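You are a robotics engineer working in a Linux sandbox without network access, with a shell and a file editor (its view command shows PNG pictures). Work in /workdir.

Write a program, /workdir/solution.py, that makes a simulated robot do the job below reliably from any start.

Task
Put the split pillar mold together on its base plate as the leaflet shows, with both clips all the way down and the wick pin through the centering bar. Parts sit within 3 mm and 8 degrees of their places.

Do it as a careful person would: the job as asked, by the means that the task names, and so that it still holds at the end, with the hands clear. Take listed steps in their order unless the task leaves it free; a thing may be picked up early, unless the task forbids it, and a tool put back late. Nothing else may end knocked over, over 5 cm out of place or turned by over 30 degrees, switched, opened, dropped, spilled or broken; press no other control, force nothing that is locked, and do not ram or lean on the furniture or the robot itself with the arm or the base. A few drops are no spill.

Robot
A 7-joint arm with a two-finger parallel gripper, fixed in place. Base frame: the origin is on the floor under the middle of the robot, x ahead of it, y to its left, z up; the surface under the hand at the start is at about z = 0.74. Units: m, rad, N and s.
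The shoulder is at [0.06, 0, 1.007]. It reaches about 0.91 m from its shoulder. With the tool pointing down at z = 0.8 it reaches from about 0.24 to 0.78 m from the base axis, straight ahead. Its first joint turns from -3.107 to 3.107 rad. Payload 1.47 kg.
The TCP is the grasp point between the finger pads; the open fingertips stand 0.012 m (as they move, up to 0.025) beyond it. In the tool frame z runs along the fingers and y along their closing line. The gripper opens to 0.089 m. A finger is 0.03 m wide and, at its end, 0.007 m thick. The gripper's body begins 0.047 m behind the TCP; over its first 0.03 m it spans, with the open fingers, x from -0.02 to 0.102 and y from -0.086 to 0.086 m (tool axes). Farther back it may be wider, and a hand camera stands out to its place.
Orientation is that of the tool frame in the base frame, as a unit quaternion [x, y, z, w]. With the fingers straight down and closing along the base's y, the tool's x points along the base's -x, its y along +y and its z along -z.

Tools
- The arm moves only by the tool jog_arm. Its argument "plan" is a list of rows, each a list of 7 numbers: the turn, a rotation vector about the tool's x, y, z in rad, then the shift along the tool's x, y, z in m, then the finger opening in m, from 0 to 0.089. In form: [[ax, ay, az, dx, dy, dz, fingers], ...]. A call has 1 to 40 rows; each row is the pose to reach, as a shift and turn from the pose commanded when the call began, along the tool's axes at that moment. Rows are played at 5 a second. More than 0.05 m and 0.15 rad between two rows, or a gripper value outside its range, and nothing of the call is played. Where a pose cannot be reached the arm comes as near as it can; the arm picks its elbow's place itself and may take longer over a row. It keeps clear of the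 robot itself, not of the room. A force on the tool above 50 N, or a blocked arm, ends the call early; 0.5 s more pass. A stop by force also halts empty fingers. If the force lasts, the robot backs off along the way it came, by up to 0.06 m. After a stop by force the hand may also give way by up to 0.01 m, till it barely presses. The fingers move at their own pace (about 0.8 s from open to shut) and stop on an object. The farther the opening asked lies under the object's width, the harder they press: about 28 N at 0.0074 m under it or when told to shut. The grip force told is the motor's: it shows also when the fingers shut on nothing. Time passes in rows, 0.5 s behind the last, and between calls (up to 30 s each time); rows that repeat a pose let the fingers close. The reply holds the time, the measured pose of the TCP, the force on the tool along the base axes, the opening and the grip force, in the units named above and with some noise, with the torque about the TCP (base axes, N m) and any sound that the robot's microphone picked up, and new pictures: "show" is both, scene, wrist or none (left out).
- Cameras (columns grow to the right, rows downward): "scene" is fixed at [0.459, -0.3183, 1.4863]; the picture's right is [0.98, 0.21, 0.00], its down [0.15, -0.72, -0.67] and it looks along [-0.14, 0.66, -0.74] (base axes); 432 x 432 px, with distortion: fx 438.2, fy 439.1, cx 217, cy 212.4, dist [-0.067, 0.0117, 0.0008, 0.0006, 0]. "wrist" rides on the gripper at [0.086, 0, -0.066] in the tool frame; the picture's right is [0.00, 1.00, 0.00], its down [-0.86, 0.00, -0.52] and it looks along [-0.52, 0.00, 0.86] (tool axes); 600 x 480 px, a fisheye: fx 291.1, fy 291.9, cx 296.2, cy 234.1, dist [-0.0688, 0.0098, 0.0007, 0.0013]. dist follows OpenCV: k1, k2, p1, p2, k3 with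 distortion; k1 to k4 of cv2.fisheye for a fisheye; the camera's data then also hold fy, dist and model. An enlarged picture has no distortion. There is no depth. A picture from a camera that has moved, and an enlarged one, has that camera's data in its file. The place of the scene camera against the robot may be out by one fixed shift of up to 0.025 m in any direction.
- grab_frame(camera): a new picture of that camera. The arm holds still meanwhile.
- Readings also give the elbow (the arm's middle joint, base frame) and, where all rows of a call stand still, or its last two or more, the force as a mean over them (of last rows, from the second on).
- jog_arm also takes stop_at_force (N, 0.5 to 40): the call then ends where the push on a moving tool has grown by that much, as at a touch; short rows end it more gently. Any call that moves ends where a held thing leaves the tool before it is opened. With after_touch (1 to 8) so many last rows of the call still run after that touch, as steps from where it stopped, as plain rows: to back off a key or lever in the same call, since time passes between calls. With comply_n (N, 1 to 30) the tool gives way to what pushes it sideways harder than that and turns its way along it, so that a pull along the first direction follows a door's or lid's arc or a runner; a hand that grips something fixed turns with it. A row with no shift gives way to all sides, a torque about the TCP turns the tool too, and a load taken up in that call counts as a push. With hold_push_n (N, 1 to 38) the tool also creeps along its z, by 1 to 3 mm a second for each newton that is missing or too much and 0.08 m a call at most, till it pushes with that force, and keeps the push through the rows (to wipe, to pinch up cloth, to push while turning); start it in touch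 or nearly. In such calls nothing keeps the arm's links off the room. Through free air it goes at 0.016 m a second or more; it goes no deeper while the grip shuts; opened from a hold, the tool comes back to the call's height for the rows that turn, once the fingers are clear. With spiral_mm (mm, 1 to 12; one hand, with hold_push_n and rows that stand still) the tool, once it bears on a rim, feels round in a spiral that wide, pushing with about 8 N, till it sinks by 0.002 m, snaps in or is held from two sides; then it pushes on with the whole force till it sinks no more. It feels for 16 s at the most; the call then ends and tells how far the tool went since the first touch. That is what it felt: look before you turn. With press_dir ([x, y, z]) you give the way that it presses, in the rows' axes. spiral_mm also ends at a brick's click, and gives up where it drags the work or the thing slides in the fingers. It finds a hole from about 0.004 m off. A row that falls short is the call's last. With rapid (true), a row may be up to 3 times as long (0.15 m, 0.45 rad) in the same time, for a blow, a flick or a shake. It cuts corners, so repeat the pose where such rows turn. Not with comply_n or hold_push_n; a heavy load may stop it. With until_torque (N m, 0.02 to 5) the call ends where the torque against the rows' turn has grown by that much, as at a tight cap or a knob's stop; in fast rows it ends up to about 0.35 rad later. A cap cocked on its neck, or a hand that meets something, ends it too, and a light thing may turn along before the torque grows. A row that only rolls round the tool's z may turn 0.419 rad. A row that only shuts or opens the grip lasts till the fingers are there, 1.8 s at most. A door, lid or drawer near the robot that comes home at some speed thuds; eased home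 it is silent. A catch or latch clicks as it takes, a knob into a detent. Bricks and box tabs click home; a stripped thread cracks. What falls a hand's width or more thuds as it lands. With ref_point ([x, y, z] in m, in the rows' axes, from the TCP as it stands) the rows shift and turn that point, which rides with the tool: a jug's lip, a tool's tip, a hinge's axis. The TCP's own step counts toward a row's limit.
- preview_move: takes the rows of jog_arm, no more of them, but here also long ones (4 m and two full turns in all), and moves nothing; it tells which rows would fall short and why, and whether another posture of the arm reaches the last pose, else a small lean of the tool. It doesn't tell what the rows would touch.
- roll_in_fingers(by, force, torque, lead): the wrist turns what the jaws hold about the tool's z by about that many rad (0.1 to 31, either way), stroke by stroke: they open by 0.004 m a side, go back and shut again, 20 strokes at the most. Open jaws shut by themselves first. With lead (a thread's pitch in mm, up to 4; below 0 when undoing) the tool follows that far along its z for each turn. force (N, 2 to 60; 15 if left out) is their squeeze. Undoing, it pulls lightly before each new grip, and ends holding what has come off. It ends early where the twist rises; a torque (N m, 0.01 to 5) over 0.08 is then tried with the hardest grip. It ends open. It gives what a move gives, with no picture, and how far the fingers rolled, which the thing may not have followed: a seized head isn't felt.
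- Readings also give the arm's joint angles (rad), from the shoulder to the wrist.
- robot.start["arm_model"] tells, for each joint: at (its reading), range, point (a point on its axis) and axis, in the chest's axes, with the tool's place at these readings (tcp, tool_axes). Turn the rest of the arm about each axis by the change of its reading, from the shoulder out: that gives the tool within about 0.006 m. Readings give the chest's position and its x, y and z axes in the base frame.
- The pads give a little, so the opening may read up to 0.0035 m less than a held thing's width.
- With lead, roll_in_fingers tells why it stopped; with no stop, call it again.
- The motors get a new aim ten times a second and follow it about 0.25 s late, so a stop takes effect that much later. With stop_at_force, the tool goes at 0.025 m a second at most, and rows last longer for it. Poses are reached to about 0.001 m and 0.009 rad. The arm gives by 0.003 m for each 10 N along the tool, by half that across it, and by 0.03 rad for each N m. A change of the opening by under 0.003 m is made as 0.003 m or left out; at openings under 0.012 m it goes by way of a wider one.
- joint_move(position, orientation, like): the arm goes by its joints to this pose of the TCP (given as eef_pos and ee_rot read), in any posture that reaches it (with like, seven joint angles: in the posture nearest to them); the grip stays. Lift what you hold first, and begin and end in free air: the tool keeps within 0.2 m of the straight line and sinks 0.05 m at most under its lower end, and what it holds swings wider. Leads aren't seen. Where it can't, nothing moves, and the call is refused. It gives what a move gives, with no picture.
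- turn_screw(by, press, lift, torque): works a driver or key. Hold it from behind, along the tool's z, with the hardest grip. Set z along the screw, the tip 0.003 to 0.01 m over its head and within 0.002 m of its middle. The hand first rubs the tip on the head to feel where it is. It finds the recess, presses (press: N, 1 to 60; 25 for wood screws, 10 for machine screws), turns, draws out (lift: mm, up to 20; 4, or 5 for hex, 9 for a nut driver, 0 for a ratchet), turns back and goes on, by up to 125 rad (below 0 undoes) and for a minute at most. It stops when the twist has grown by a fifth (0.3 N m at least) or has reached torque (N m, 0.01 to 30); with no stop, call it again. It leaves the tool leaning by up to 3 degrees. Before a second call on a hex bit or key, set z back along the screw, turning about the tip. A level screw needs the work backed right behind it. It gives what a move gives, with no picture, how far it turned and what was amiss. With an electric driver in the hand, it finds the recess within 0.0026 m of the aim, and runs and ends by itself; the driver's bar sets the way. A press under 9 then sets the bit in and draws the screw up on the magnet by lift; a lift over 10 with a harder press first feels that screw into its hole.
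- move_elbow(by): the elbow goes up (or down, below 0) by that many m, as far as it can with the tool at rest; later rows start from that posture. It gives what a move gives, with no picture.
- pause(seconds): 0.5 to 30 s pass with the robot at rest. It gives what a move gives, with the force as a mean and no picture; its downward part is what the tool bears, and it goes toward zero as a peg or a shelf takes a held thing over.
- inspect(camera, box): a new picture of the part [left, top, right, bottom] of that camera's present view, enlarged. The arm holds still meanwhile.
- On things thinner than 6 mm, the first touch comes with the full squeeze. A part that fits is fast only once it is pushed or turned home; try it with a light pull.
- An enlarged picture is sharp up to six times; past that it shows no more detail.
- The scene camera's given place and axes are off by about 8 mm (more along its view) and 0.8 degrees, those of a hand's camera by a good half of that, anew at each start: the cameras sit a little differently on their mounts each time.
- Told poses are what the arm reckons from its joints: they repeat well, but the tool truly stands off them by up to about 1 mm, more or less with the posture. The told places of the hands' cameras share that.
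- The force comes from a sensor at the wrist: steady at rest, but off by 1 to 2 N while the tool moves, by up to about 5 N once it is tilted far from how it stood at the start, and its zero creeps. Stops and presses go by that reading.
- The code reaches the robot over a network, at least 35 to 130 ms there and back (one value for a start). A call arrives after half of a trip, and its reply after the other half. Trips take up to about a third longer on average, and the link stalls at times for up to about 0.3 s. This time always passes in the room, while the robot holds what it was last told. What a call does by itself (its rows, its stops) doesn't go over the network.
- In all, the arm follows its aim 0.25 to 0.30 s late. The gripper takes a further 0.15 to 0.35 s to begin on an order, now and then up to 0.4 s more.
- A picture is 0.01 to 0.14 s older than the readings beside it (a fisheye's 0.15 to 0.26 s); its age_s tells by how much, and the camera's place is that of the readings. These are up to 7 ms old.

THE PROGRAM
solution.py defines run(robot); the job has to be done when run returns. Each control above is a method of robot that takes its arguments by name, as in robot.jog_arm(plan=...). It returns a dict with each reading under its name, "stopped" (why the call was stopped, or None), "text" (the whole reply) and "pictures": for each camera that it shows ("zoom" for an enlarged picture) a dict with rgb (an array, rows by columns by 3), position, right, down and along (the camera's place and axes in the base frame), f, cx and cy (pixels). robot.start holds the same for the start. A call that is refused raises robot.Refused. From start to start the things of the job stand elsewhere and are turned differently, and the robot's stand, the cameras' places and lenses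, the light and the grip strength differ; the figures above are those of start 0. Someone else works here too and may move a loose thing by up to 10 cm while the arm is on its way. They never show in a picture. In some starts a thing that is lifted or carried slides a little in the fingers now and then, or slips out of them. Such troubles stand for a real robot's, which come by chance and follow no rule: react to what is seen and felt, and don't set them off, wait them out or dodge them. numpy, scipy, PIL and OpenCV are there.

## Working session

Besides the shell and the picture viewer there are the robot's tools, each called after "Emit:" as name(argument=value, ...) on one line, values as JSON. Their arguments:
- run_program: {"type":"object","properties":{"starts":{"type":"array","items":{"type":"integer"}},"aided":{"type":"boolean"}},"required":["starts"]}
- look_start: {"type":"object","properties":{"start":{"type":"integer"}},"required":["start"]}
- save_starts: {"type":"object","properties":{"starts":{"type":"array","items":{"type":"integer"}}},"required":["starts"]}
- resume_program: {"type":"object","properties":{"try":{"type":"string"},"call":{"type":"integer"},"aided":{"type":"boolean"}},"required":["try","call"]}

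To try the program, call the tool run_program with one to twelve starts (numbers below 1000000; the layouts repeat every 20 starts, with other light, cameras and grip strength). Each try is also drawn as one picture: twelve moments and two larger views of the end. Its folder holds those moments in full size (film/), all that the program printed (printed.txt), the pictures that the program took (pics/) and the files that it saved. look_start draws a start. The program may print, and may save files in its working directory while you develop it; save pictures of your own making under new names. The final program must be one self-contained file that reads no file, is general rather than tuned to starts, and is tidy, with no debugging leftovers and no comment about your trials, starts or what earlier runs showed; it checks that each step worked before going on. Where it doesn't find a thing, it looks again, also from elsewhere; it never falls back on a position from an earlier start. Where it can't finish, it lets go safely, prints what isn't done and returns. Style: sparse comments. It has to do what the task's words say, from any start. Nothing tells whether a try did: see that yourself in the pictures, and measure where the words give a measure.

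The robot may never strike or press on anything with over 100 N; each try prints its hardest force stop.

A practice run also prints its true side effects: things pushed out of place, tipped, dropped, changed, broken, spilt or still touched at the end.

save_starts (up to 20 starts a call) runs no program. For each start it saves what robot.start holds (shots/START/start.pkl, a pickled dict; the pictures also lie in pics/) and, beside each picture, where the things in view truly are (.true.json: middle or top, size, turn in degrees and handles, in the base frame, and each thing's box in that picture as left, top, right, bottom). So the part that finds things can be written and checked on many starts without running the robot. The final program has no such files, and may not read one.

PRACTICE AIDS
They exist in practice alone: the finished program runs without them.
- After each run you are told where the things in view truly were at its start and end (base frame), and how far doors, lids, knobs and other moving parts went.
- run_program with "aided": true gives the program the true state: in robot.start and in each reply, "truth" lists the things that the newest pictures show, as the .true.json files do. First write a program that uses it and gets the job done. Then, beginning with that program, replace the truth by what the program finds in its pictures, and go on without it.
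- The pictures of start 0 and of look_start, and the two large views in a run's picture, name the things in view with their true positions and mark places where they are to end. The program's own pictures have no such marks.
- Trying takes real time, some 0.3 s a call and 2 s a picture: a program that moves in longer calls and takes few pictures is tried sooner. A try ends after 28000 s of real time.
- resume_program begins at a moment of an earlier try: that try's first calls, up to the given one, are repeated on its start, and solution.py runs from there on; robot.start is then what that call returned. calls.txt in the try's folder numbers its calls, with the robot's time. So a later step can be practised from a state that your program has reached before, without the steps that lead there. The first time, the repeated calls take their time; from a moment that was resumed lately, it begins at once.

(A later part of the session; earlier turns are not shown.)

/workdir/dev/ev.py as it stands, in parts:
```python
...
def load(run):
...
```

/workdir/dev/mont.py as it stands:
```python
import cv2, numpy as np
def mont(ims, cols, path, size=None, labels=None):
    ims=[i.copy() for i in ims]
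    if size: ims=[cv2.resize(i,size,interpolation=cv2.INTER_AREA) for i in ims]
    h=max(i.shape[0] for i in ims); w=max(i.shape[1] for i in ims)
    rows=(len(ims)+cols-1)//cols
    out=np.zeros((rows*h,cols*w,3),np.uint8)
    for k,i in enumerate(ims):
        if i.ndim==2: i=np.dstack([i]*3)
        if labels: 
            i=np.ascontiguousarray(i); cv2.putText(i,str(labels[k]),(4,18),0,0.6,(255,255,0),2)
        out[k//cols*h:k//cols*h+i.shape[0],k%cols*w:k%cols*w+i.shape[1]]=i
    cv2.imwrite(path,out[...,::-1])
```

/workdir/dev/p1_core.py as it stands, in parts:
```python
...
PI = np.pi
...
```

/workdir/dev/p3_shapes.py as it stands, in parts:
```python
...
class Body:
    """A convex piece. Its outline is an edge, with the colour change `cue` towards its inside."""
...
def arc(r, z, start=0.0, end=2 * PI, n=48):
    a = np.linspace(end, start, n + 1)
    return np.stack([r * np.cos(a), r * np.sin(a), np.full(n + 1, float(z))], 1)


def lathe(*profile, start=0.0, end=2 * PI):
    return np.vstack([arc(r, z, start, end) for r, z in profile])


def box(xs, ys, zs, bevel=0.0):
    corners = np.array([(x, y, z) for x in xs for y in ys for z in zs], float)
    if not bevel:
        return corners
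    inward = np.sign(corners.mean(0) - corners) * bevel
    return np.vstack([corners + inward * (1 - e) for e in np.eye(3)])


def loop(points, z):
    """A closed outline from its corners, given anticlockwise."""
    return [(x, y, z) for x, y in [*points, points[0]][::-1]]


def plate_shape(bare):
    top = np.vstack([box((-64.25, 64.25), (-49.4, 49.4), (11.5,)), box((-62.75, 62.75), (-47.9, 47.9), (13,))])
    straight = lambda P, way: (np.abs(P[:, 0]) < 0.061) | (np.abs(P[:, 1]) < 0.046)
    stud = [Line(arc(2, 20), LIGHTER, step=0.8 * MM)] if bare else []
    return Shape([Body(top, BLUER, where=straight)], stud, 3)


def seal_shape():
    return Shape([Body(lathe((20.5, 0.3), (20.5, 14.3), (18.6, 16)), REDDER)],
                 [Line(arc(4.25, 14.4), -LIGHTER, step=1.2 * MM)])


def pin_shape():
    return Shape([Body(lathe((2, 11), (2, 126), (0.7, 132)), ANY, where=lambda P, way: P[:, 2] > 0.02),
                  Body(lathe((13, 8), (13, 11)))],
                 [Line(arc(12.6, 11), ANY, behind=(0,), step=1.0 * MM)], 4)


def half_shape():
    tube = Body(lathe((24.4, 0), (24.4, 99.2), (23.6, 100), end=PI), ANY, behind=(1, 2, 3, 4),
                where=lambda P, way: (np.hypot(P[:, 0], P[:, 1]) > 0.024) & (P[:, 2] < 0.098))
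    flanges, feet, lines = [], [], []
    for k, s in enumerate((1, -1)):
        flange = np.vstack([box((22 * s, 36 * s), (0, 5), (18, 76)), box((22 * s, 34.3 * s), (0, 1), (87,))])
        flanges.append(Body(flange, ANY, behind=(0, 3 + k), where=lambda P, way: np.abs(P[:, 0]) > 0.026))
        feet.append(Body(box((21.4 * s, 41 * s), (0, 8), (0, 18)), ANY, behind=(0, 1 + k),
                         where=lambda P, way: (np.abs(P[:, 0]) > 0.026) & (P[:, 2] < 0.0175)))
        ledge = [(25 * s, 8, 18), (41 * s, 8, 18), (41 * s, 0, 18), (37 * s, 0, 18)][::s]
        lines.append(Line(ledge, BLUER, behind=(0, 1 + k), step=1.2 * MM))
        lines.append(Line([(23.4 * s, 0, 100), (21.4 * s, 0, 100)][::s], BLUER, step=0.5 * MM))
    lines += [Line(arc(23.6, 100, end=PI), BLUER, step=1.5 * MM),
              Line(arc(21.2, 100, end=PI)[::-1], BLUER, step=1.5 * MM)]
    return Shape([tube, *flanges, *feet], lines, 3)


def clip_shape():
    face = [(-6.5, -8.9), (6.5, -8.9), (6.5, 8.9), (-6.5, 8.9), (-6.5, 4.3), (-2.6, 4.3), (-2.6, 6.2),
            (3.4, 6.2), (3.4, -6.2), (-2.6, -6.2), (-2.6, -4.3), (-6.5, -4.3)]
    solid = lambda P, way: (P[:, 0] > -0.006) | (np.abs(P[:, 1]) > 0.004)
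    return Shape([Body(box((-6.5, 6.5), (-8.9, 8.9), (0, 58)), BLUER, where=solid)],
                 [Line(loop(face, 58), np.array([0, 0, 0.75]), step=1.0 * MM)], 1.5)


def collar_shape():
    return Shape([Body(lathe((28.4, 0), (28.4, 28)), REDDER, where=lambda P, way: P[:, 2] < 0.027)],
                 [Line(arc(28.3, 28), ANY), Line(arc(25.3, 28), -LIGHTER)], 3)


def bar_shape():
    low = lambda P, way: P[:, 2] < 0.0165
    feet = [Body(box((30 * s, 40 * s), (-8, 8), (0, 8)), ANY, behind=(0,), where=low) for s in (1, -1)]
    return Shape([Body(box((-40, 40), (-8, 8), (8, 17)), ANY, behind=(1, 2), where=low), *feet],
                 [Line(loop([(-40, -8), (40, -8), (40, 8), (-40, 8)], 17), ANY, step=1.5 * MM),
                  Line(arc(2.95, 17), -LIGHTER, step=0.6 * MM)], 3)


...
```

```bash
cd /workdir/dev; python3 - <<'E'
s=open('p3_shapes.py').read()
rep=[("(11.5,)), box((-62.75, 62.75), (-47.9, 47.9), (13,))","(11.8,)), box((-63.15, 63.15), (-48.3, 48.3), (13,))"),
("box((-64.25, 64.25), (-49.4, 49.4)","box((-64.35, 64.35), (-49.5, 49.5)"),
("lathe((20.5, 0.3), (20.5, 14.3), (18.6, 16))","lathe((20.3, 1.2), (20.3, 14.3), (18.5, 16))"),
("Body(lathe((13, 8), (13, 11)))","Body(lathe((12.8, 8), (12.8, 9.6)))"),
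("arc(12.6, 11)","arc(12.7, 9.6)"),
("lathe((2, 11), (2, 126), (0.7, 132))","lathe((2, 10), (2, 126), (0.7, 131.6))"),
("lathe((24.4, 0), (24.4, 99.2), (23.6, 100), end=PI)","lathe((24.2, 0), (24.2, 99), (23.4, 99.7), end=PI)"),
("np.hypot(P[:, 0], P[:, 1]) > 0.024)","np.hypot(P[:, 0], P[:, 1]) > 0.0238)"),
("box((22 * s, 36 * s), (0, 5), (18, 76)), box((22 * s, 34.3 * s), (0, 1), (87,))","box((22 * s, 35.8 * s), (0, 5), (17.5, 75.5)), box((22 * s, 34.1 * s), (0, 1), (86.5,))"),
("box((21.4 * s, 41 * s), (0, 8), (0, 18))","box((21.4 * s, 40.8 * s), (0, 8), (0, 17.5))"),
("(P[:, 2] < 0.0175)","(P[:, 2] < 0.017)"),
("[(25 * s, 8, 18), (41 * s, 8, 18), (41 * s, 0, 18), (37 * s, 0, 18)]","[(25 * s, 8, 17.5), (40.8 * s, 8, 17.5), (40.8 * s, 0, 17.5), (37 * s, 0, 17.5)]"),
("[(23.4 * s, 0, 100), (21.4 * s, 0, 100)]","[(23.2 * s, 0, 99.7), (21.2 * s, 0, 99.7)]"),
("arc(23.6, 100, end=PI)","arc(23.4, 99.7, end=PI)"),("arc(21.2, 100, end=PI)","arc(21.0, 99.7, end=PI)"),
("""[(-6.5, -8.9), (6.5, -8.9), (6.5, 8.9), (-6.5, 8.9), (-6.5, 4.3), (-2.6, 4.3), (-2.6, 6.2),
            (3.4, 6.2), (3.4, -6.2), (-2.6, -6.2), (-2.6, -4.3), (-6.5, -4.3)]""",
 """[(-6.35, -8.7), (6.35, -8.7), (6.35, 8.7), (-6.35, 8.7), (-6.35, 4.2), (-2.5, 4.2), (-2.5, 6.1),
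            (3.3, 6.1), (3.3, -6.1), (-2.5, -6.1), (-2.5, -4.2), (-6.35, -4.2)]"""),
("box((-6.5, 6.5), (-8.9, 8.9), (0, 58))","box((-6.35, 6.35), (-8.7, 8.7), (0, 57.8))"),("loop(face, 58)","loop(face, 57.8)"),
("lathe((28.4, 0), (28.4, 28))","lathe((28.25, 0), (28.25, 27.5))"),("arc(28.3, 28)","arc(28.15, 27.5)"),("arc(25.3, 28)","arc(25.15, 27.5)"),
("P[:, 2] < 0.0165","P[:, 2] < 0.016"),
("box((30 * s, 40 * s), (-8, 8), (0, 8))","box((30 * s, 39.8 * s), (-8, 8), (0, 8))"),("box((-40, 40), (-8, 8), (8, 17))","box((-39.8, 39.8), (-8, 8), (8, 16.7))"),
("loop([(-40, -8), (40, -8), (40, 8), (-40, 8)], 17)","loop([(-39.8, -8), (39.8, -8), (39.8, 8), (-39.8, 8)], 16.7)"),("arc(2.95, 17)","arc(2.95, 16.7)")]
for a,b in rep:
    assert a in s, a
    s=s.replace(a,b)
open('p3_shapes.py','w').write(s)
E
python3 b3.py "mold half" "wick pin"; python3 ev.py pre
```

```text
25 [-0.561  0.23   0.295 -0.895  1.383  5.335 -2.399  2.863  1.35  -0.   ] 0.74 [0.017 0.016 2.826 0.242 0.075 0.049 0.285 1.466 2.402 0.001]
mold seal 8 [-0.353 -0.054 72.085] 0.78 | [ -0.345  -0.049  40.571   0.574  -0.146   1.718 -33.061] 0.80
       [-0.2  0.3] 1.2 0.84       [-0.2 -0.1] 1.8 0.84       [ 0.  -0.1] -0.7 0.83       [-0.1  0. ] -0.5 0.83       [-0.1 -0.2] -0.3 0.85       [-0.1  0.1] 0.2 0.84       [-0.3 -0.1] -0.0 0.83       [-0.  -0.1] 0.7 0.82
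wick pin 4 [ -0.159   0.012 -13.679] 0.63 | [ -0.271   0.054 -25.857  -0.821  15.915  -8.02    3.136] 0.67
       [0.6 0.1] -0.2 0.73       [ 0.1 -0. ] -0.0 0.65       [0.1 0.1] 0.2 0.68       [ 0.5 -0.1] -0.2 0.70
mold half 8 [-0.575 -0.315  5.144] 0.63 | [-0.613 -0.34   5.002 -0.333  1.386  2.434  2.913] 0.63
       [ 0.3 -0. ] -0.1 0.63       [0.3 0.2] -0.1 0.65       [0.2 0.1] -0.1 0.66       [-0.1 -0.1] -0.1 0.66       [ 0.2 -0. ] -0.0 0.68       [-0.1 -0. ] -0.0 0.67       [-0.1 -0. ] 0.0 0.66       [-0.   0.2] 0.0 0.68
mold half 8 [0.59  0.256 9.155] 0.65 | [ 0.597  0.248  8.95  -0.44   1.099 -0.197  3.913] 0.65
       [0. 0.] -0.1 0.66       [-0.   0.1] -0.0 0.65       [ 0.3 -0.1] -0.0 0.66       [0.1 0.1] -0.0 0.64       [ 0.1 -0.1] -0.1 0.68       [-0.   0.1] -0.1 0.71       [ 0.1 -0. ] 0.1 0.65       [0. 0.] 0.2 0.65
mold clip 8 [-0.023  0.851  7.827] 0.75 | [-0.02   0.837  7.629 -0.144 -2.381  2.699 -0.103] 0.75
       [-0.1 -0.1] -0.6 0.76       [ 0.2 -0.1] -0.4 0.75       [ 0.4 -0. ] -0.1 0.80       [-0. -0.] 0.0 0.81       [-0.  -0.2] 0.6 0.79       [0.1 0.1] 0.6 0.79       [ 0.2 -0.2] -0.2 0.79       [0.1 0.1] -0.3 0.79
mold clip 8 [-0.17   0.087  2.329] 0.74 | [-0.172  0.086  3.994  0.114 -3.196 -0.346 -0.157] 0.74
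       [-0.1 -0.1] 0.2 0.76       [0.  0.1] 0.2 0.76       [ 0.2 -0. ] 0.1 0.80       [-0.1  0. ] -0.1 0.77       [-0.1  0. ] 0.0 0.77       [-0.4 -0.1] -0.2 0.77       [-0.1  0.3] 0.1 0.78       [ 0.1 -0. ] -0.2 0.78
pouring collar 8 [ -0.23   -0.073 -11.274] 0.64 | [ -0.227  -0.089 -13.986  -1.192   1.175   2.826  44.748] 0.66
       [-0. -0.] 0.1 0.66       [0.1 0.1] -0.0 0.69       [-0.3 -0.3] -0.4 0.63       [0.2 0.1] -0.5 0.66       [-0.1 -0.1] 0.2 0.67       [-0.   0.1] 0.3 0.71       [-0.1  0.1] 0.5 0.66       [0.1 0. ] -0.1 0.65
centering bar 8 [-0.773  0.654 -5.424] 0.73 | [-0.769  0.647 -5.376 -0.181 -1.13  -3.572 12.493] 0.73
       [-0.2 -0.2] -0.1 0.76       [-0. -0.] -0.1 0.71       [-0.3  0.1] 0.1 0.81       [-0.1  0. ] 0.1 0.78       [-0.  0.] -0.0 0.77       [0.2 0.2] 0.0 0.72       [-0. -0.] -0.0 0.80       [ 0.1 -0.1] -0.0 0.76
008_start2 [-0.31  -0.149  6.713  3.829 -3.928  8.895 -2.528 -3.127 -3.889] 0.81 [0.038 0.037 9.699 0.969 0.42  0.126 1.593 5.232 8.4  ]
   mold seal       [0.2 0.1] 0.3 score 0.85 99 free z -0.1
   wick pin        [ 0.2 -0. ] 0.6 score 0.61 131 free z 3.7
   mold half       [-0.8 -0.2] 0.1 score 0.68 236 free z 0.7
   mold half       [-0.1  0. ] 0.5 score 0.67 236 free z 0.6
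   mold clip       [-0.4 -0.1] 0.0 score 0.82 199 free z 0.2
   mold clip       [-0.2  0.1] 0.2 score 0.77 199 free z -0.3
   pouring collar  [-0.1 -0.5] 0.9 score 0.65 152 free z 0.7
   centering bar   [-0.4 -0.3] 0.4 score 0.77 171 free z 0.1
008_start5 [ 0.026 -0.234  5.023  0.744  0.131  6.983  5.472 -1.787 -3.107] 0.81 [0.039 0.035 9.68  0.916 0.51  0.128 1.891 5.171 8.338]
   mold seal       [-1.   0.1] 0.6 score 0.84 99 free z 0.5
   wick pin        [ 0.7 -0. ] -0.1 score 0.65 131 free z 3.7
   mold half       [-1.6  0.5] 0.2 score 0.68 233 free z 1.3
   mold half       [-0.7 -1. ] 1.0 score 0.55 235 free z 1.6
   mold clip       [-0.4  0.8] 0.5 score 0.79 199 free z 0.7
   mold clip       [-1.8  0. ] 0.6 score 0.79 199 free z 0.8
   pouring collar  [ 0.4 -0.1] -2.5 score 0.64 152 free z 0.9
   centering bar   [-0.6 -0.5] 0.8 score 0.81 170 free z 0.5
008_start8 [ 0.104 -0.496 -0.721 -2.283  0.56  -3.582 -7.219  4.554  2.766] 0.78 [0.037 0.041 9.639 0.968 0.55  0.137 1.965 5.231 8.244]
   mold seal       [-0.   0.4] 0.7 score 0.86 99 free z -0.0
   wick pin        [-0.2  0.3] 0.1 score 0.72 131 free z 1.5
   mold half       [-0.6  1.4] 0.2 score 0.73 233 free z 0.3
   mold half       [-0.8 -0.3] -0.3 score 0.67 234 free z 0.6
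   mold clip       [-0.   0.8] 0.5 score 0.81 199 free z 0.3
   mold clip       [0.5 0.3] -0.0 score 0.80 199 free z -0.3
   pouring collar  [-0.2  0.8] -5.7 score 0.56 153 free z 1.6
   centering bar   [0.6 0.7] -0.4 score 0.76 171 free z 0.2
008_start11 [-0.007  0.578 -7.819 -0.243  3.966  3.348  1.454 -2.301  0.398] 0.80 [0.036 0.039 9.687 0.92  0.486 0.132 1.775 5.243 8.308]
   mold seal       [-0.6  0.1] 1.5 score 0.85 99 free z 0.3
   wick pin        [-0.1 -0.3] -1.4 score 0.67 130 free z 3.0
   mold half       [-0.7 -0.2] -0.1 score 0.63 233 free z 1.3
   mold half       [-1.5 -0.5] -0.6 score 0.60 233 free z 1.3
   mold clip       [-1.2 -0. ] 0.0 score 0.82 199 free z 1.1
   mold clip       [-0.6  0.3] -0.3 score 0.80 199 free z 0.9
   pouring collar  [-1.2 -0.8] -4.0 score 0.62 152 free z 1.0
   centering bar   [-0.9 -0. ] 0.1 score 0.80 171 free z 0.2
```

```bash
cd /workdir/dev; python3 ev.py gripped held
```

```text
008_start2 [-0.31  -0.149  6.713  3.829 -3.928  8.895 -2.528 -3.127 -3.889] 0.81 [0.038 0.037 9.699 0.969 0.42  0.126 1.593 5.232 8.4  ]
   mold seal       gripped foot [-1.4 -0.1  1.5] y -0.6 [ 0.2 -0.6 -0.2] 0 score 0.79 76
   mold seal       held    foot [-2.  -0.5  1.5] y -0.5 [ 0.  -0.7  0.3] 0 score 0.81 76
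   wick pin        gripped foot [ 1.4  0.1 -2.5] y -0.1 [-0.4  0.1 -0.1] 0 score 0.77 103
   wick pin        held    foot [ 2.1  0.3 -4.7] y -0.0 [-0.2 -0.2  0.1] 0 score 0.80 102
   mold half       gripped foot [-0.5 -0.1 -0.8] y -0.2 [-0.2 -0.1 -0.2] 0 score 0.66 180
   mold half       held    foot [-0.6  0.2 -0.4] y -0.2 [-0.2 -0.4 -0.1] 0 score 0.53 169
   mold half       gripped foot [-0.2 -0.1 -0.5] y -0.1 [-0.3 -0.2 -0.5] 0 score 0.63 179
   mold half       held    foot [ 0.3 -0.4 -0.2] y -0.1 [-0.1  0.2 -0.2] 0 score 0.73 165
   mold clip       gripped foot [-0.1  0.2 -0.3] y 0.2 [-0.7 -0.4 -0.2] 1 score 0.79 110
   mold clip       held    foot [ 0.1 -0.4 -1.1] y 0.1 [-0.3 -0.4  0.4] 1 score 0.68 109
   mold clip       gripped foot [-0.1  0.2 -0.1] y -0.3 [-0.1 -0.2 -0.5] 0 score 0.74 113
   mold clip       held    foot [ 0.7 -0.3 -0.4] y -0.3 [-0.1 -0.3  0.6] 0 score 0.70 110
   pouring collar  gripped foot [ 1.1 -0.1 -1. ] y -0.3 [-0.2  0.5  0.6] 0 score 0.68 117
   pouring collar  held    foot [ 0.6  0.2 -0.8] y -0.3 [0.1 0.2 0.9] 0 score 0.60 117
   centering bar   gripped foot [-0.4 -0.2 -0.2] y -0.1 [-0.2 -0.2 -0.9] 0 score 0.74 97
   centering bar   held    foot [ 0.  -0.5 -0.3] y -0.2 [-0.3  0.2 -0.4] 0 score 0.78 97
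008_start5 [ 0.026 -0.234  5.023  0.744  0.131  6.983  5.472 -1.787 -3.107] 0.81 [0.039 0.035 9.68  0.916 0.51  0.128 1.891 5.171 8.338]
   mold seal       gripped foot [-1.5 -0.3  1. ] y -0.5 [-0.2 -0.3 -0.1] 0 score 0.81 75
   mold seal       held    foot [-1.7  0.3  1.4] y -0.5 [-0.2 -0.3  0.3] 0 score 0.83 74
   wick pin        gripped foot [ 2.3  0.1 -3.5] y -0.0 [-0.3  1.  -0. ] 0 score 0.78 103
   wick pin        held    foot [ 2.1 -0.1 -4.6] y -0.1 [-0.   0.5 -0.1] 0 score 0.81 102
   mold half       gripped foot [-1.2  0.3 -1. ] y -0.0 [-0.1  0.1 -0.6] 0 score 0.70 186
   mold half       held    foot [-1.6 -0.  -0.9] y -0.1 [-0.1  0.  -0.5] 0 score 0.68 173
   mold half       gripped foot [-0.2 -0.8 -0.9] y -0.0 [-0.3 -0.2 -0.6] 0 score 0.64 188
   mold half       held    foot [-0.1 -0.4 -1.3] y 0.0 [-0.2 -0.4 -0.6] 1 score 0.69 173
   mold clip       gripped foot [-0.3  1.6 -1.3] y 0.7 [-1.4 -0.3 -0.1] 1 score 0.76 113
   mold clip       held    foot [-0.2  1.  -0.3] y 0.6 [-1.3  0.4  0.1] 1 score 0.76 114
   mold clip       gripped foot [-1.3 -0.2 -0.6] y -0.4 [-0.1  0.1 -0.7] 0 score 0.78 115
   mold clip       held    foot [-0.1 -0.9 -0.7] y -0.4 [ 0.2 -0.1  0.1] 0 score 0.69 114
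   pouring collar  gripped foot [ 0.9  0.4 -1.4] y -0.4 [-0.3  0.8  0. ] 0 score 0.71 117
   pouring collar  held    foot [ 0.5  0.2 -1.2] y -0.4 [-0.2  0.9  0. ] 0 score 0.61 117
   centering bar   gripped foot [-0.7 -0.8 -0.8] y -0.5 [ 0.1  0.2 -0.5] 0 score 0.77 105
   centering bar   held    foot [-0.2 -0.3 -0.3] y -0.4 [-0.2  0.4 -0.6] 0 score 0.84 105
008_start8 [ 0.104 -0.496 -0.721 -2.283  0.56  -3.582 -7.219  4.554  2.766] 0.78 [0.037 0.041 9.639 0.968 0.55  0.137 1.965 5.231 8.244]
   mold seal       gripped foot [-1.1  0.6  1.2] y 0.7 [-0.1 -0.6  0.2] 0 score 0.80 75
   mold seal       held    foot [-0.6  1.   1.3] y 0.7 [-0.  -0.6  0.4] 0 score 0.85 75
   wick pin        gripped foot [ 1.3  0.2 -2.6] y 0.3 [0.2 0.2 0. ] 0 score 0.77 102
   wick pin        held    foot [ 2.7  0.5 -4.9] y 0.2 [ 0.1  0.1 -0. ] 0 score 0.82 101
   mold half       gripped foot [ 0.3  0.7 -0.8] y 0.5 [ 0.1 -0.3  0.3] 0 score 0.74 190
   mold half       held    foot [ 1.1  0.7 -0.7] y 0.4 [ 0.3 -0.2  0.2] 0 score 0.59 190
   mold half       gripped foot [-0.1  0.6 -1.1] y 0.5 [ 0.1 -0.5 -0.2] 0 score 0.64 192
   mold half       held    foot [ 0.7 -0.1 -1.5] y 0.5 [ 0.2 -0.3  0. ] 0 score 0.53 193
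   mold clip       gripped foot [ 0.7  0.8 -0.6] y 0.8 [-0.3 -0.5  0.3] 1 score 0.77 113
   mold clip       held    foot [ 0.9  0.4 -0.8] y 0.8 [-0.3 -0.6  0. ] 1 score 0.76 110
   mold clip       gripped foot [-0.6 -0.1  0.2] y 0.4 [0.1 0.  0.3] 0 score 0.74 113
   mold clip       held    foot [ 0.4  0.1 -0.5] y 0.3 [ 0.3 -0.5 -0.3] 0 score 0.79 110
   pouring collar  gripped foot [ 1.1  0.4 -0.3] y 93.5 [ 0.  -0.6 -0.7] 0 score 0.72 10
   pouring collar  held    foot [0. 0. 0.] y 190.0 [0. 0. 0.] 0 score 0.00 0
   centering bar   gripped foot [ 0.9  1.1 -0.5] y 0.5 [ 0.2 -0.3 -0.1] 0 score 0.72 105
   centering bar   held    foot [ 1.1  0.5 -0.1] y 0.6 [ 0.3 -0.1 -0.1] 0 score 0.73 105
008_start11 [-0.007  0.578 -7.819 -0.243  3.966  3.348  1.454 -2.301  0.398] 0.80 [0.036 0.039 9.687 0.92  0.486 0.132 1.775 5.243 8.308]
   mold seal       gripped foot [-2.1 -0.7  1. ] y -0.5 [0.2 0.1 0.1] 0 score 0.81 74
   mold seal       held    foot [-2.1  0.   1.3] y -0.3 [ 0.  -0.6  0.5] 0 score 0.84 75
   wick pin        gripped foot [ 0.6 -0.3 -2.3] y -0.0 [-0.1  0.2 -0. ] 0 score 0.78 102
   wick pin        held    foot [ 1.2  0.6 -5.3] y -0.1 [-0.3 -0.1  0.1] 0 score 0.83 102
   mold half       gripped foot [-0.5 -0.1 -0.7] y -0.3 [-0.   0.1  0.1] 0 score 0.68 189
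   mold half       held    foot [-2. -0. -1.] y -0.3 [ 0.1 -1.4  0.2] 2 score 0.62 190
   mold half       gripped foot [-0.7 -0.3 -0.9] y -0.5 [-0.   0.2  0.1] 0 score 0.65 189
   mold half       held    foot [-1.  -1.  -1.3] y -0.5 [0.3 0.1 0. ] 0 score 0.68 189
   mold clip       gripped foot [-0.8 -0.3 -1. ] y 0.5 [-0.9 -0.2  0.4] 1 score 0.79 113
   mold clip       held    foot [ 0.3  0.4 -0.7] y 0.5 [-0.9 -0.3  0.2] 1 score 0.77 112
   mold clip       gripped foot [-0.3  0.1 -0.8] y 0.3 [-1.  -0.1  0.6] 1 score 0.75 113
   mold clip       held    foot [-1.  -0.4 -0.6] y 0.0 [ 0.  -0.1  0.2] 0 score 0.76 111
   pouring collar  gripped foot [-0.5 -0.1 -1. ] y -0.3 [ 0.2  0.4 -0.1] 0 score 0.69 120
   pouring collar  held    foot [ 0.4 -0.3 -0.7] y -0.3 [-0.2  0.8 -0.1] 0 score 0.60 119
   centering bar   gripped foot [-0.7 -0.6 -0.3] y -0.3 [-0.3  0.1  0.2] 0 score 0.73 103
   centering bar   held    foot [-0.2  0.  -0.6] y -0.3 [0.1 0.5 0. ] 0 score 0.79 106
```

View /workdir/view/a.png

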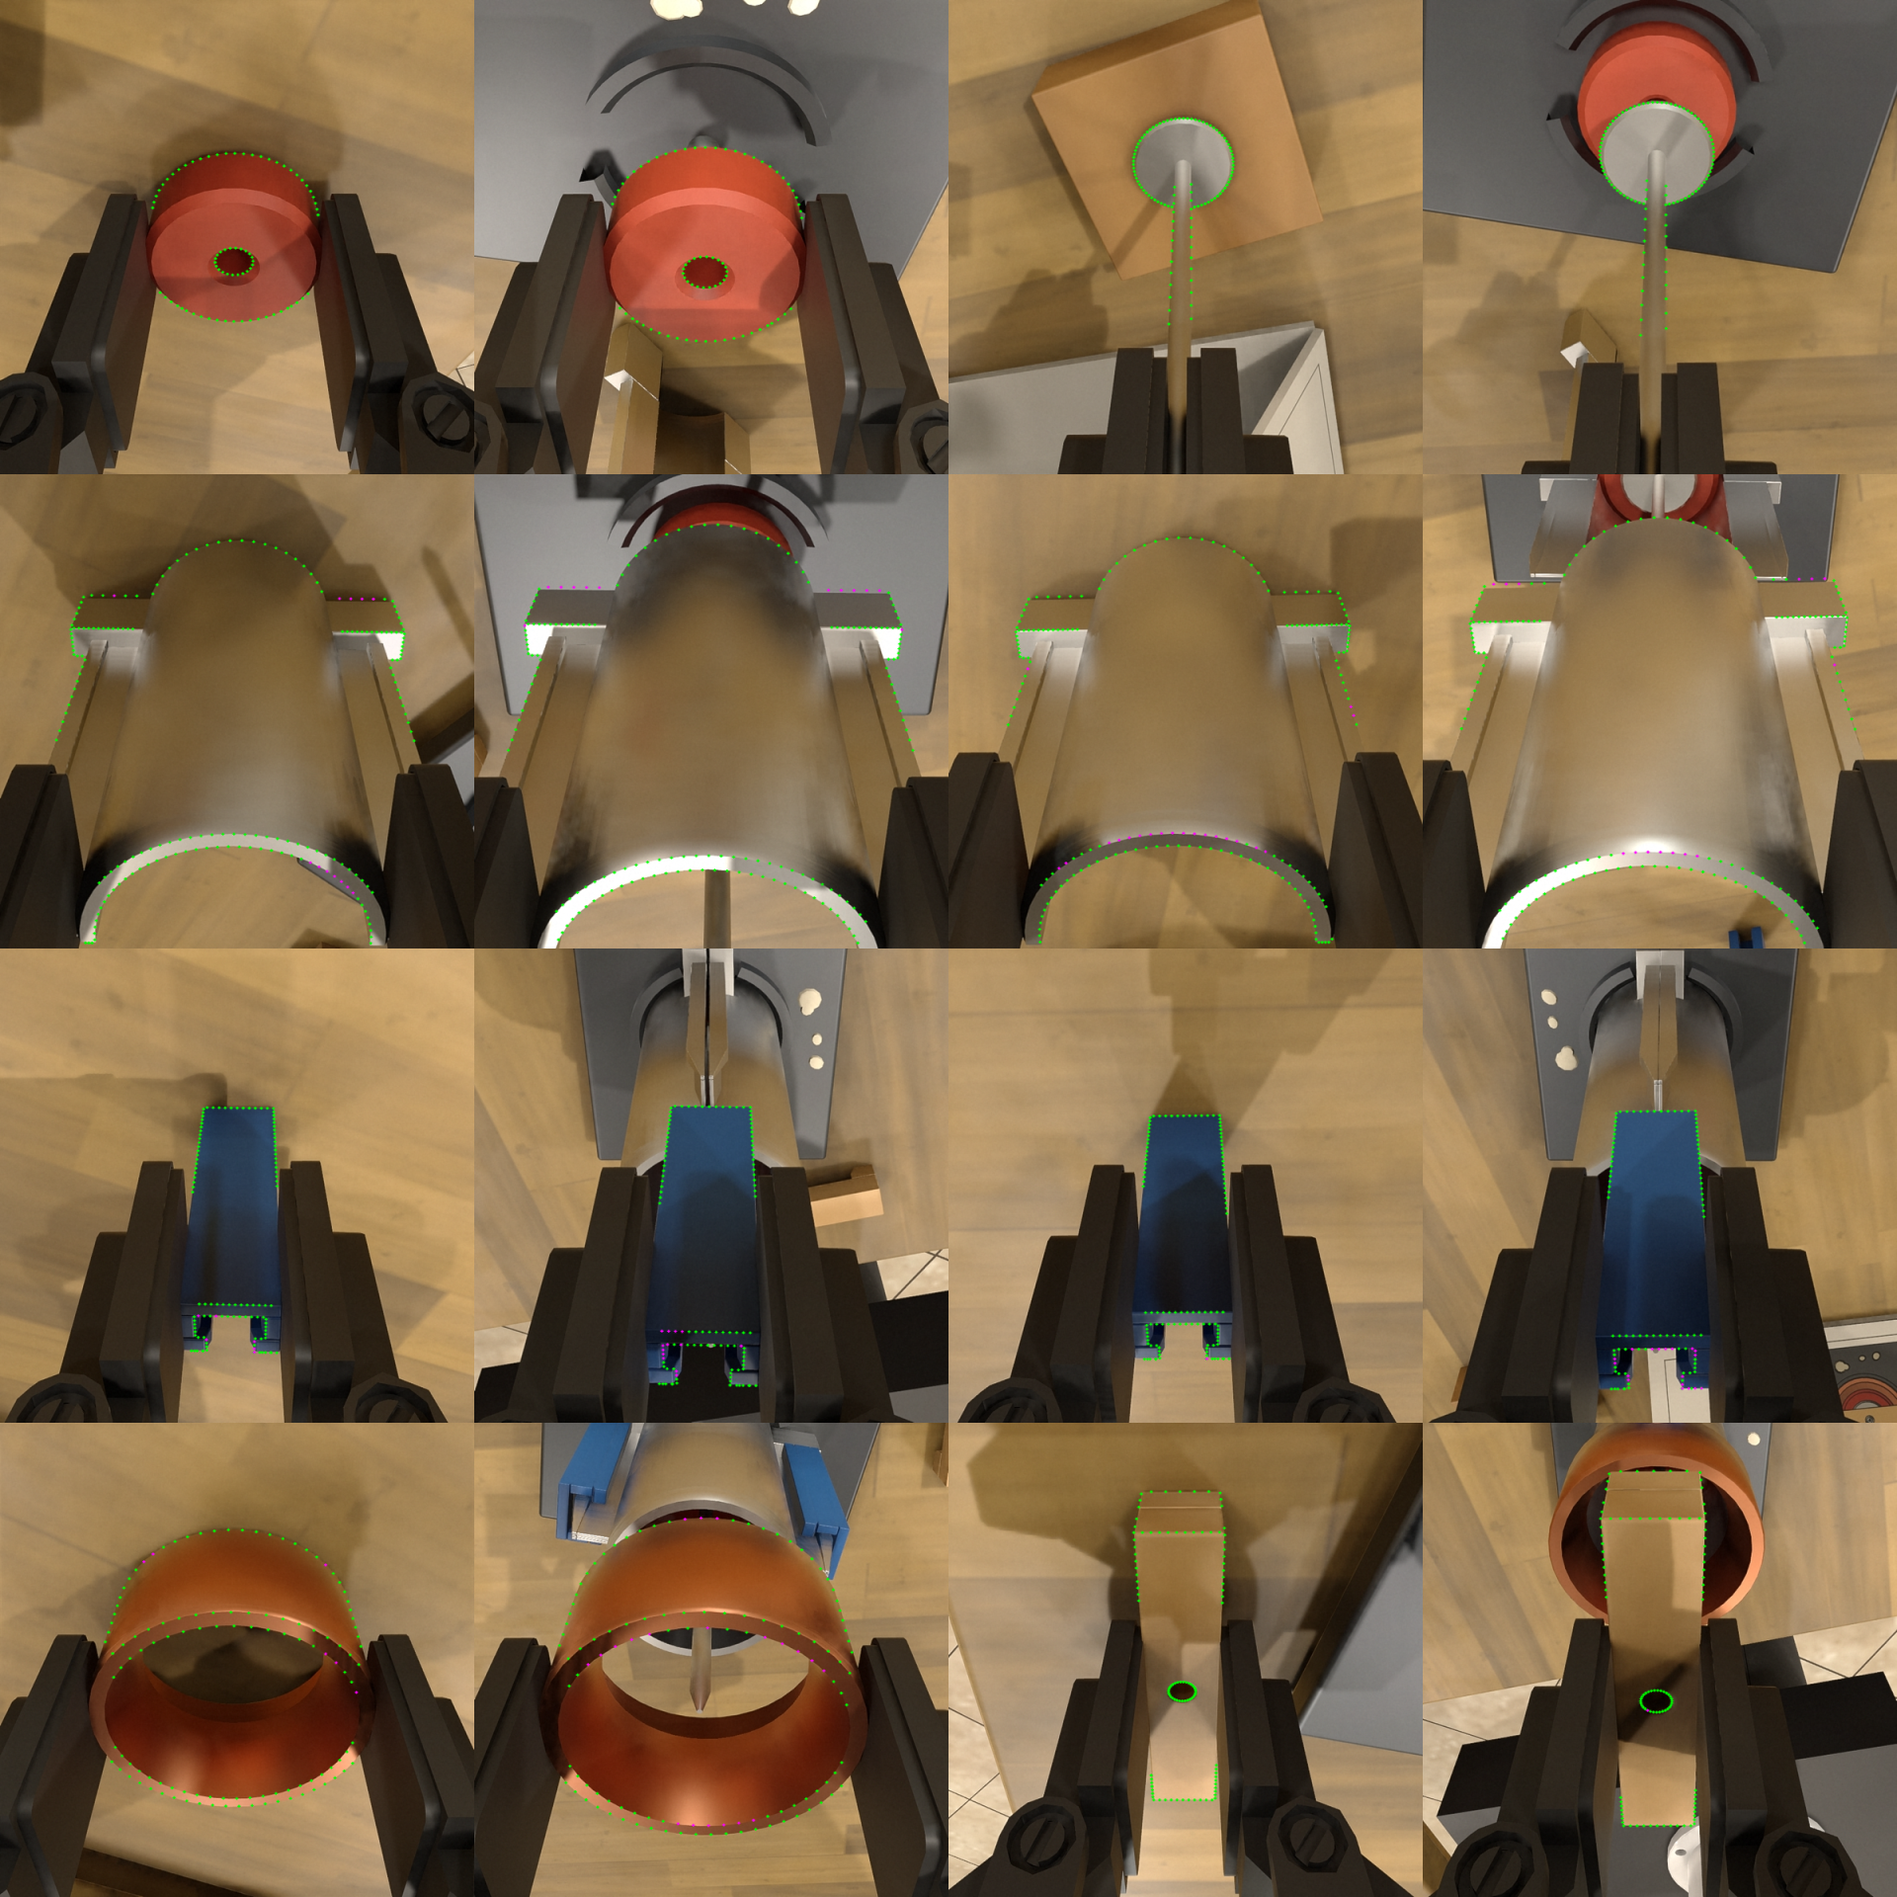

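```bash
cd /workdir/dev; python3 - <<'E'
from common import *
s=pickle.load(open('../shots/0/start.pkl','rb'))
print(s.keys())
import pprint; pprint.pprint(s['arm_model'], width=170)
for k in range(20):
    s=pickle.load(open(f'../shots/{k}/start.pkl','rb'))
    t=json.load(open(glob.glob(f'../shots/{k}/pics/*scene.true.json')[0]))['things']
    pic=s['pictures']['scene']; p=np.array(pic['position']); a=np.array(pic['along']); c=p+a*(0.74-p[2])/a[2]
    az=lambda p: np.degrees(np.arctan2(p[1],p[0]-0.06))
    A=[az(x['centre']) for x in t if x['name'].split()[0] in ('mold','wick','pouring','centering')]
    key=[k for k in s if 'joint' in k][0]
    print(k, 'aim az %.0f r %.2f'%(az(c), np.hypot(c[0]-0.06,c[1])), 'parts %.0f..%.0f'%(min(A),max(A)), len(A), 'hand az %.0f'%az(s['eef_pos']), np.array(s['eef_pos']), np.array(s[key]).round(2), s['arm_model']['joints'][0]['point'] if 'joints' in s['arm_model'] else '')
E
```

```text
dict_keys(['stopped', 'text', 'clock', 'eef_pos', 'ee_rot', 'ft_force', 'moment', 'opening', 'finger_force', 'joint angles', 'elbow', 'chest position', 'chest axes', 'pictures', 'arm_model'])
{'at': [1.37689, -0.14713, 0.02531, 2.06246, 0.00471, 1.2254, -1.74254],
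 'axis': [[0.0, 0.0, 1.0],
          [-0.9812, 0.1927, 0.0],
          [-0.0282, -0.1438, 0.9892],
          [-0.9858, 0.1681, -0.0037],
          [0.1594, 0.9276, -0.3379],
          [-0.9855, 0.1696, 0.0007],
          [-0.0006, 0.0008, -1.0]],
 'point': [[0.06, 0.0, 0.0],
           [0.06, 0.0, 0.0],
           [0.0517, -0.0421, 0.2898],
           [0.0604, 0.0091, 0.2975],
           [0.1192, 0.3526, 0.2547],
           [0.1192, 0.3526, 0.2547],
           [0.132, 0.4276, 0.1578]],
 'range': [[-3.05433, 3.05433], [-2.02458, 2.05949], [-3.05433, 3.05433], [-0.05236, 3.15905], [-3.05433, 3.05433], [-1.65806, 3.10669], [-3.05433, 3.05433]],
 'slides': [False, False, False, False, False, False, False],
 'tcp': [0.1319, 0.4277, 0.008],
 'tool_axes': [[-1.0, -0.0014, 0.0006], [-0.0014, 1.0, 0.0008], [-0.0006, 0.0008, -1.0]]}
0 aim az 53 r 0.43 parts 6..84 9 hand az 80 [0.132 0.428 1.015] [ 1.38 -0.15  0.03  2.06  0.    1.23 -1.74] 
1 aim az 32 r 0.52 parts 13..75 10 hand az 33 [0.414 0.23  1.072] [ 0.86 -0.2  -0.25  1.95 -0.05  1.39 -2.52] 
2 aim az -4 r 0.50 parts -34..52 10 hand az 8 [0.411 0.05  1.053] [ 1.42 -0.83 -0.87  2.16 -0.6   1.59 -2.41] 
3 aim az 61 r 0.63 parts 24..85 9 hand az 59 [0.271 0.344 1.072] [ 1.01 -0.26  0.01  2.    0.    1.39 -2.12] 
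4 aim az 49 r 0.57 parts 6..83 10 hand az 83 [0.117 0.477 1.009] [ 1.44  0.01  0.02  1.9   0.    1.22 -1.69] 
5 aim az 15 r 0.53 parts -33..33 9 hand az 42 [0.374 0.288 0.985] [ 0.71 -0.15  0.03  2.15  0.    1.14 -2.4 ] 
6 aim az 66 r 0.64 parts 22..80 10 hand az 72 [0.209 0.463 1.081] [ 1.22  0.03  0.04  1.68 -0.    1.43 -1.88] 
7 aim az 62 r 0.44 parts 15..79 9 hand az 81 [0.127 0.411 1.087] [ 1.41 -0.21  0.    1.92  0.    1.43 -1.73] 
8 aim az 0 r 0.49 parts -17..45 10 hand az -2 [ 0.382 -0.013  1.056] [ 1.28 -0.99 -0.8   2.22 -0.65  1.7  -2.48] 
9 aim az 4 r 0.43 parts -46..45 9 hand az -71 [ 0.222 -0.467  1.033] [-1.22  0.05 -0.02  1.79  0.    1.3   1.9 ] 
10 aim az 66 r 0.63 parts 22..74 9 hand az 83 [0.11  0.392 1.02 ] [ 1.44 -0.28  0.    2.17  0.    1.25 -1.7 ] 
11 aim az 60 r 0.59 parts 19..79 10 hand az 58 [0.296 0.384 0.986] [ 1.02 -0.07  0.    2.07  0.    1.15 -2.12] 
12 aim az -15 r 0.60 parts -25..33 10 hand az -21 [ 0.44  -0.144  1.016] [-1.82 -0.77  1.1   2.1   0.67  1.48  2.2 ] 
13 aim az 40 r 0.63 parts 17..74 10 hand az 26 [0.368 0.148 1.036] [ 1.1  -0.55 -0.52  2.28 -0.27  1.36 -2.43] 
14 aim az -10 r 0.48 parts -33..38 9 hand az -53 [ 0.323 -0.351  1.044] [-0.91 -0.14 -0.01  1.97 -0.    1.31  2.22] 
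15 aim az 48 r 0.63 parts 13..79 9 hand az 68 [0.189 0.316 1.067] [ 1.13 -0.47  0.04  2.2   0.02  1.41 -1.98] 
16 aim az -7 r 0.44 parts -49..35 10 hand az -10 [ 0.458 -0.07   1.058] [-1.66 -0.77  1.04  2.    0.65  1.59  2.39] 
17 aim az 43 r 0.55 parts 15..90 10 hand az 43 [0.419 0.332 1.023] [ 0.72  0.04  0.03  1.84 -0.    1.26 -2.4 ] 
18 aim az 49 r 0.52 parts 32..93 10 hand az 59 [0.311 0.413 1.025] [ 1.03  0.01  0.    1.86  0.    1.27 -2.12] 
19 aim az -10 r 0.49 parts -24..30 10 hand az -30 [ 0.413 -0.207  1.074] [-0.75 -0.24  0.19  1.98  0.05  1.4   2.57] 
```

```bash
cd /workdir; tail -12 runs/009_start5/calls.txt | cut -c1-420; grep -i -n refus runs/009_start5/calls.txt | cut -c1-500; ls runs/009_start5/film
```

```text
292 253.3 s inspect
293 254.7 s jog_arm
294 257.2 s joint_move
295 258.2 s jog_arm
296 258.2 s grab_frame
297 258.3 s inspect
298 259.8 s jog_arm
299 259.8 s grab_frame
300 259.9 s inspect
301 261.3 s jog_arm
302 262.8 s jog_arm
303 262.9 s grab_frame
00_0s.png
01_19s.png
02_35s.png
03_53s.png
04_71s.png
05_91s.png
06_108s.png
07_133s.png
08_161s.png
09_190s.png
10_222s.png
11_263s.png
```

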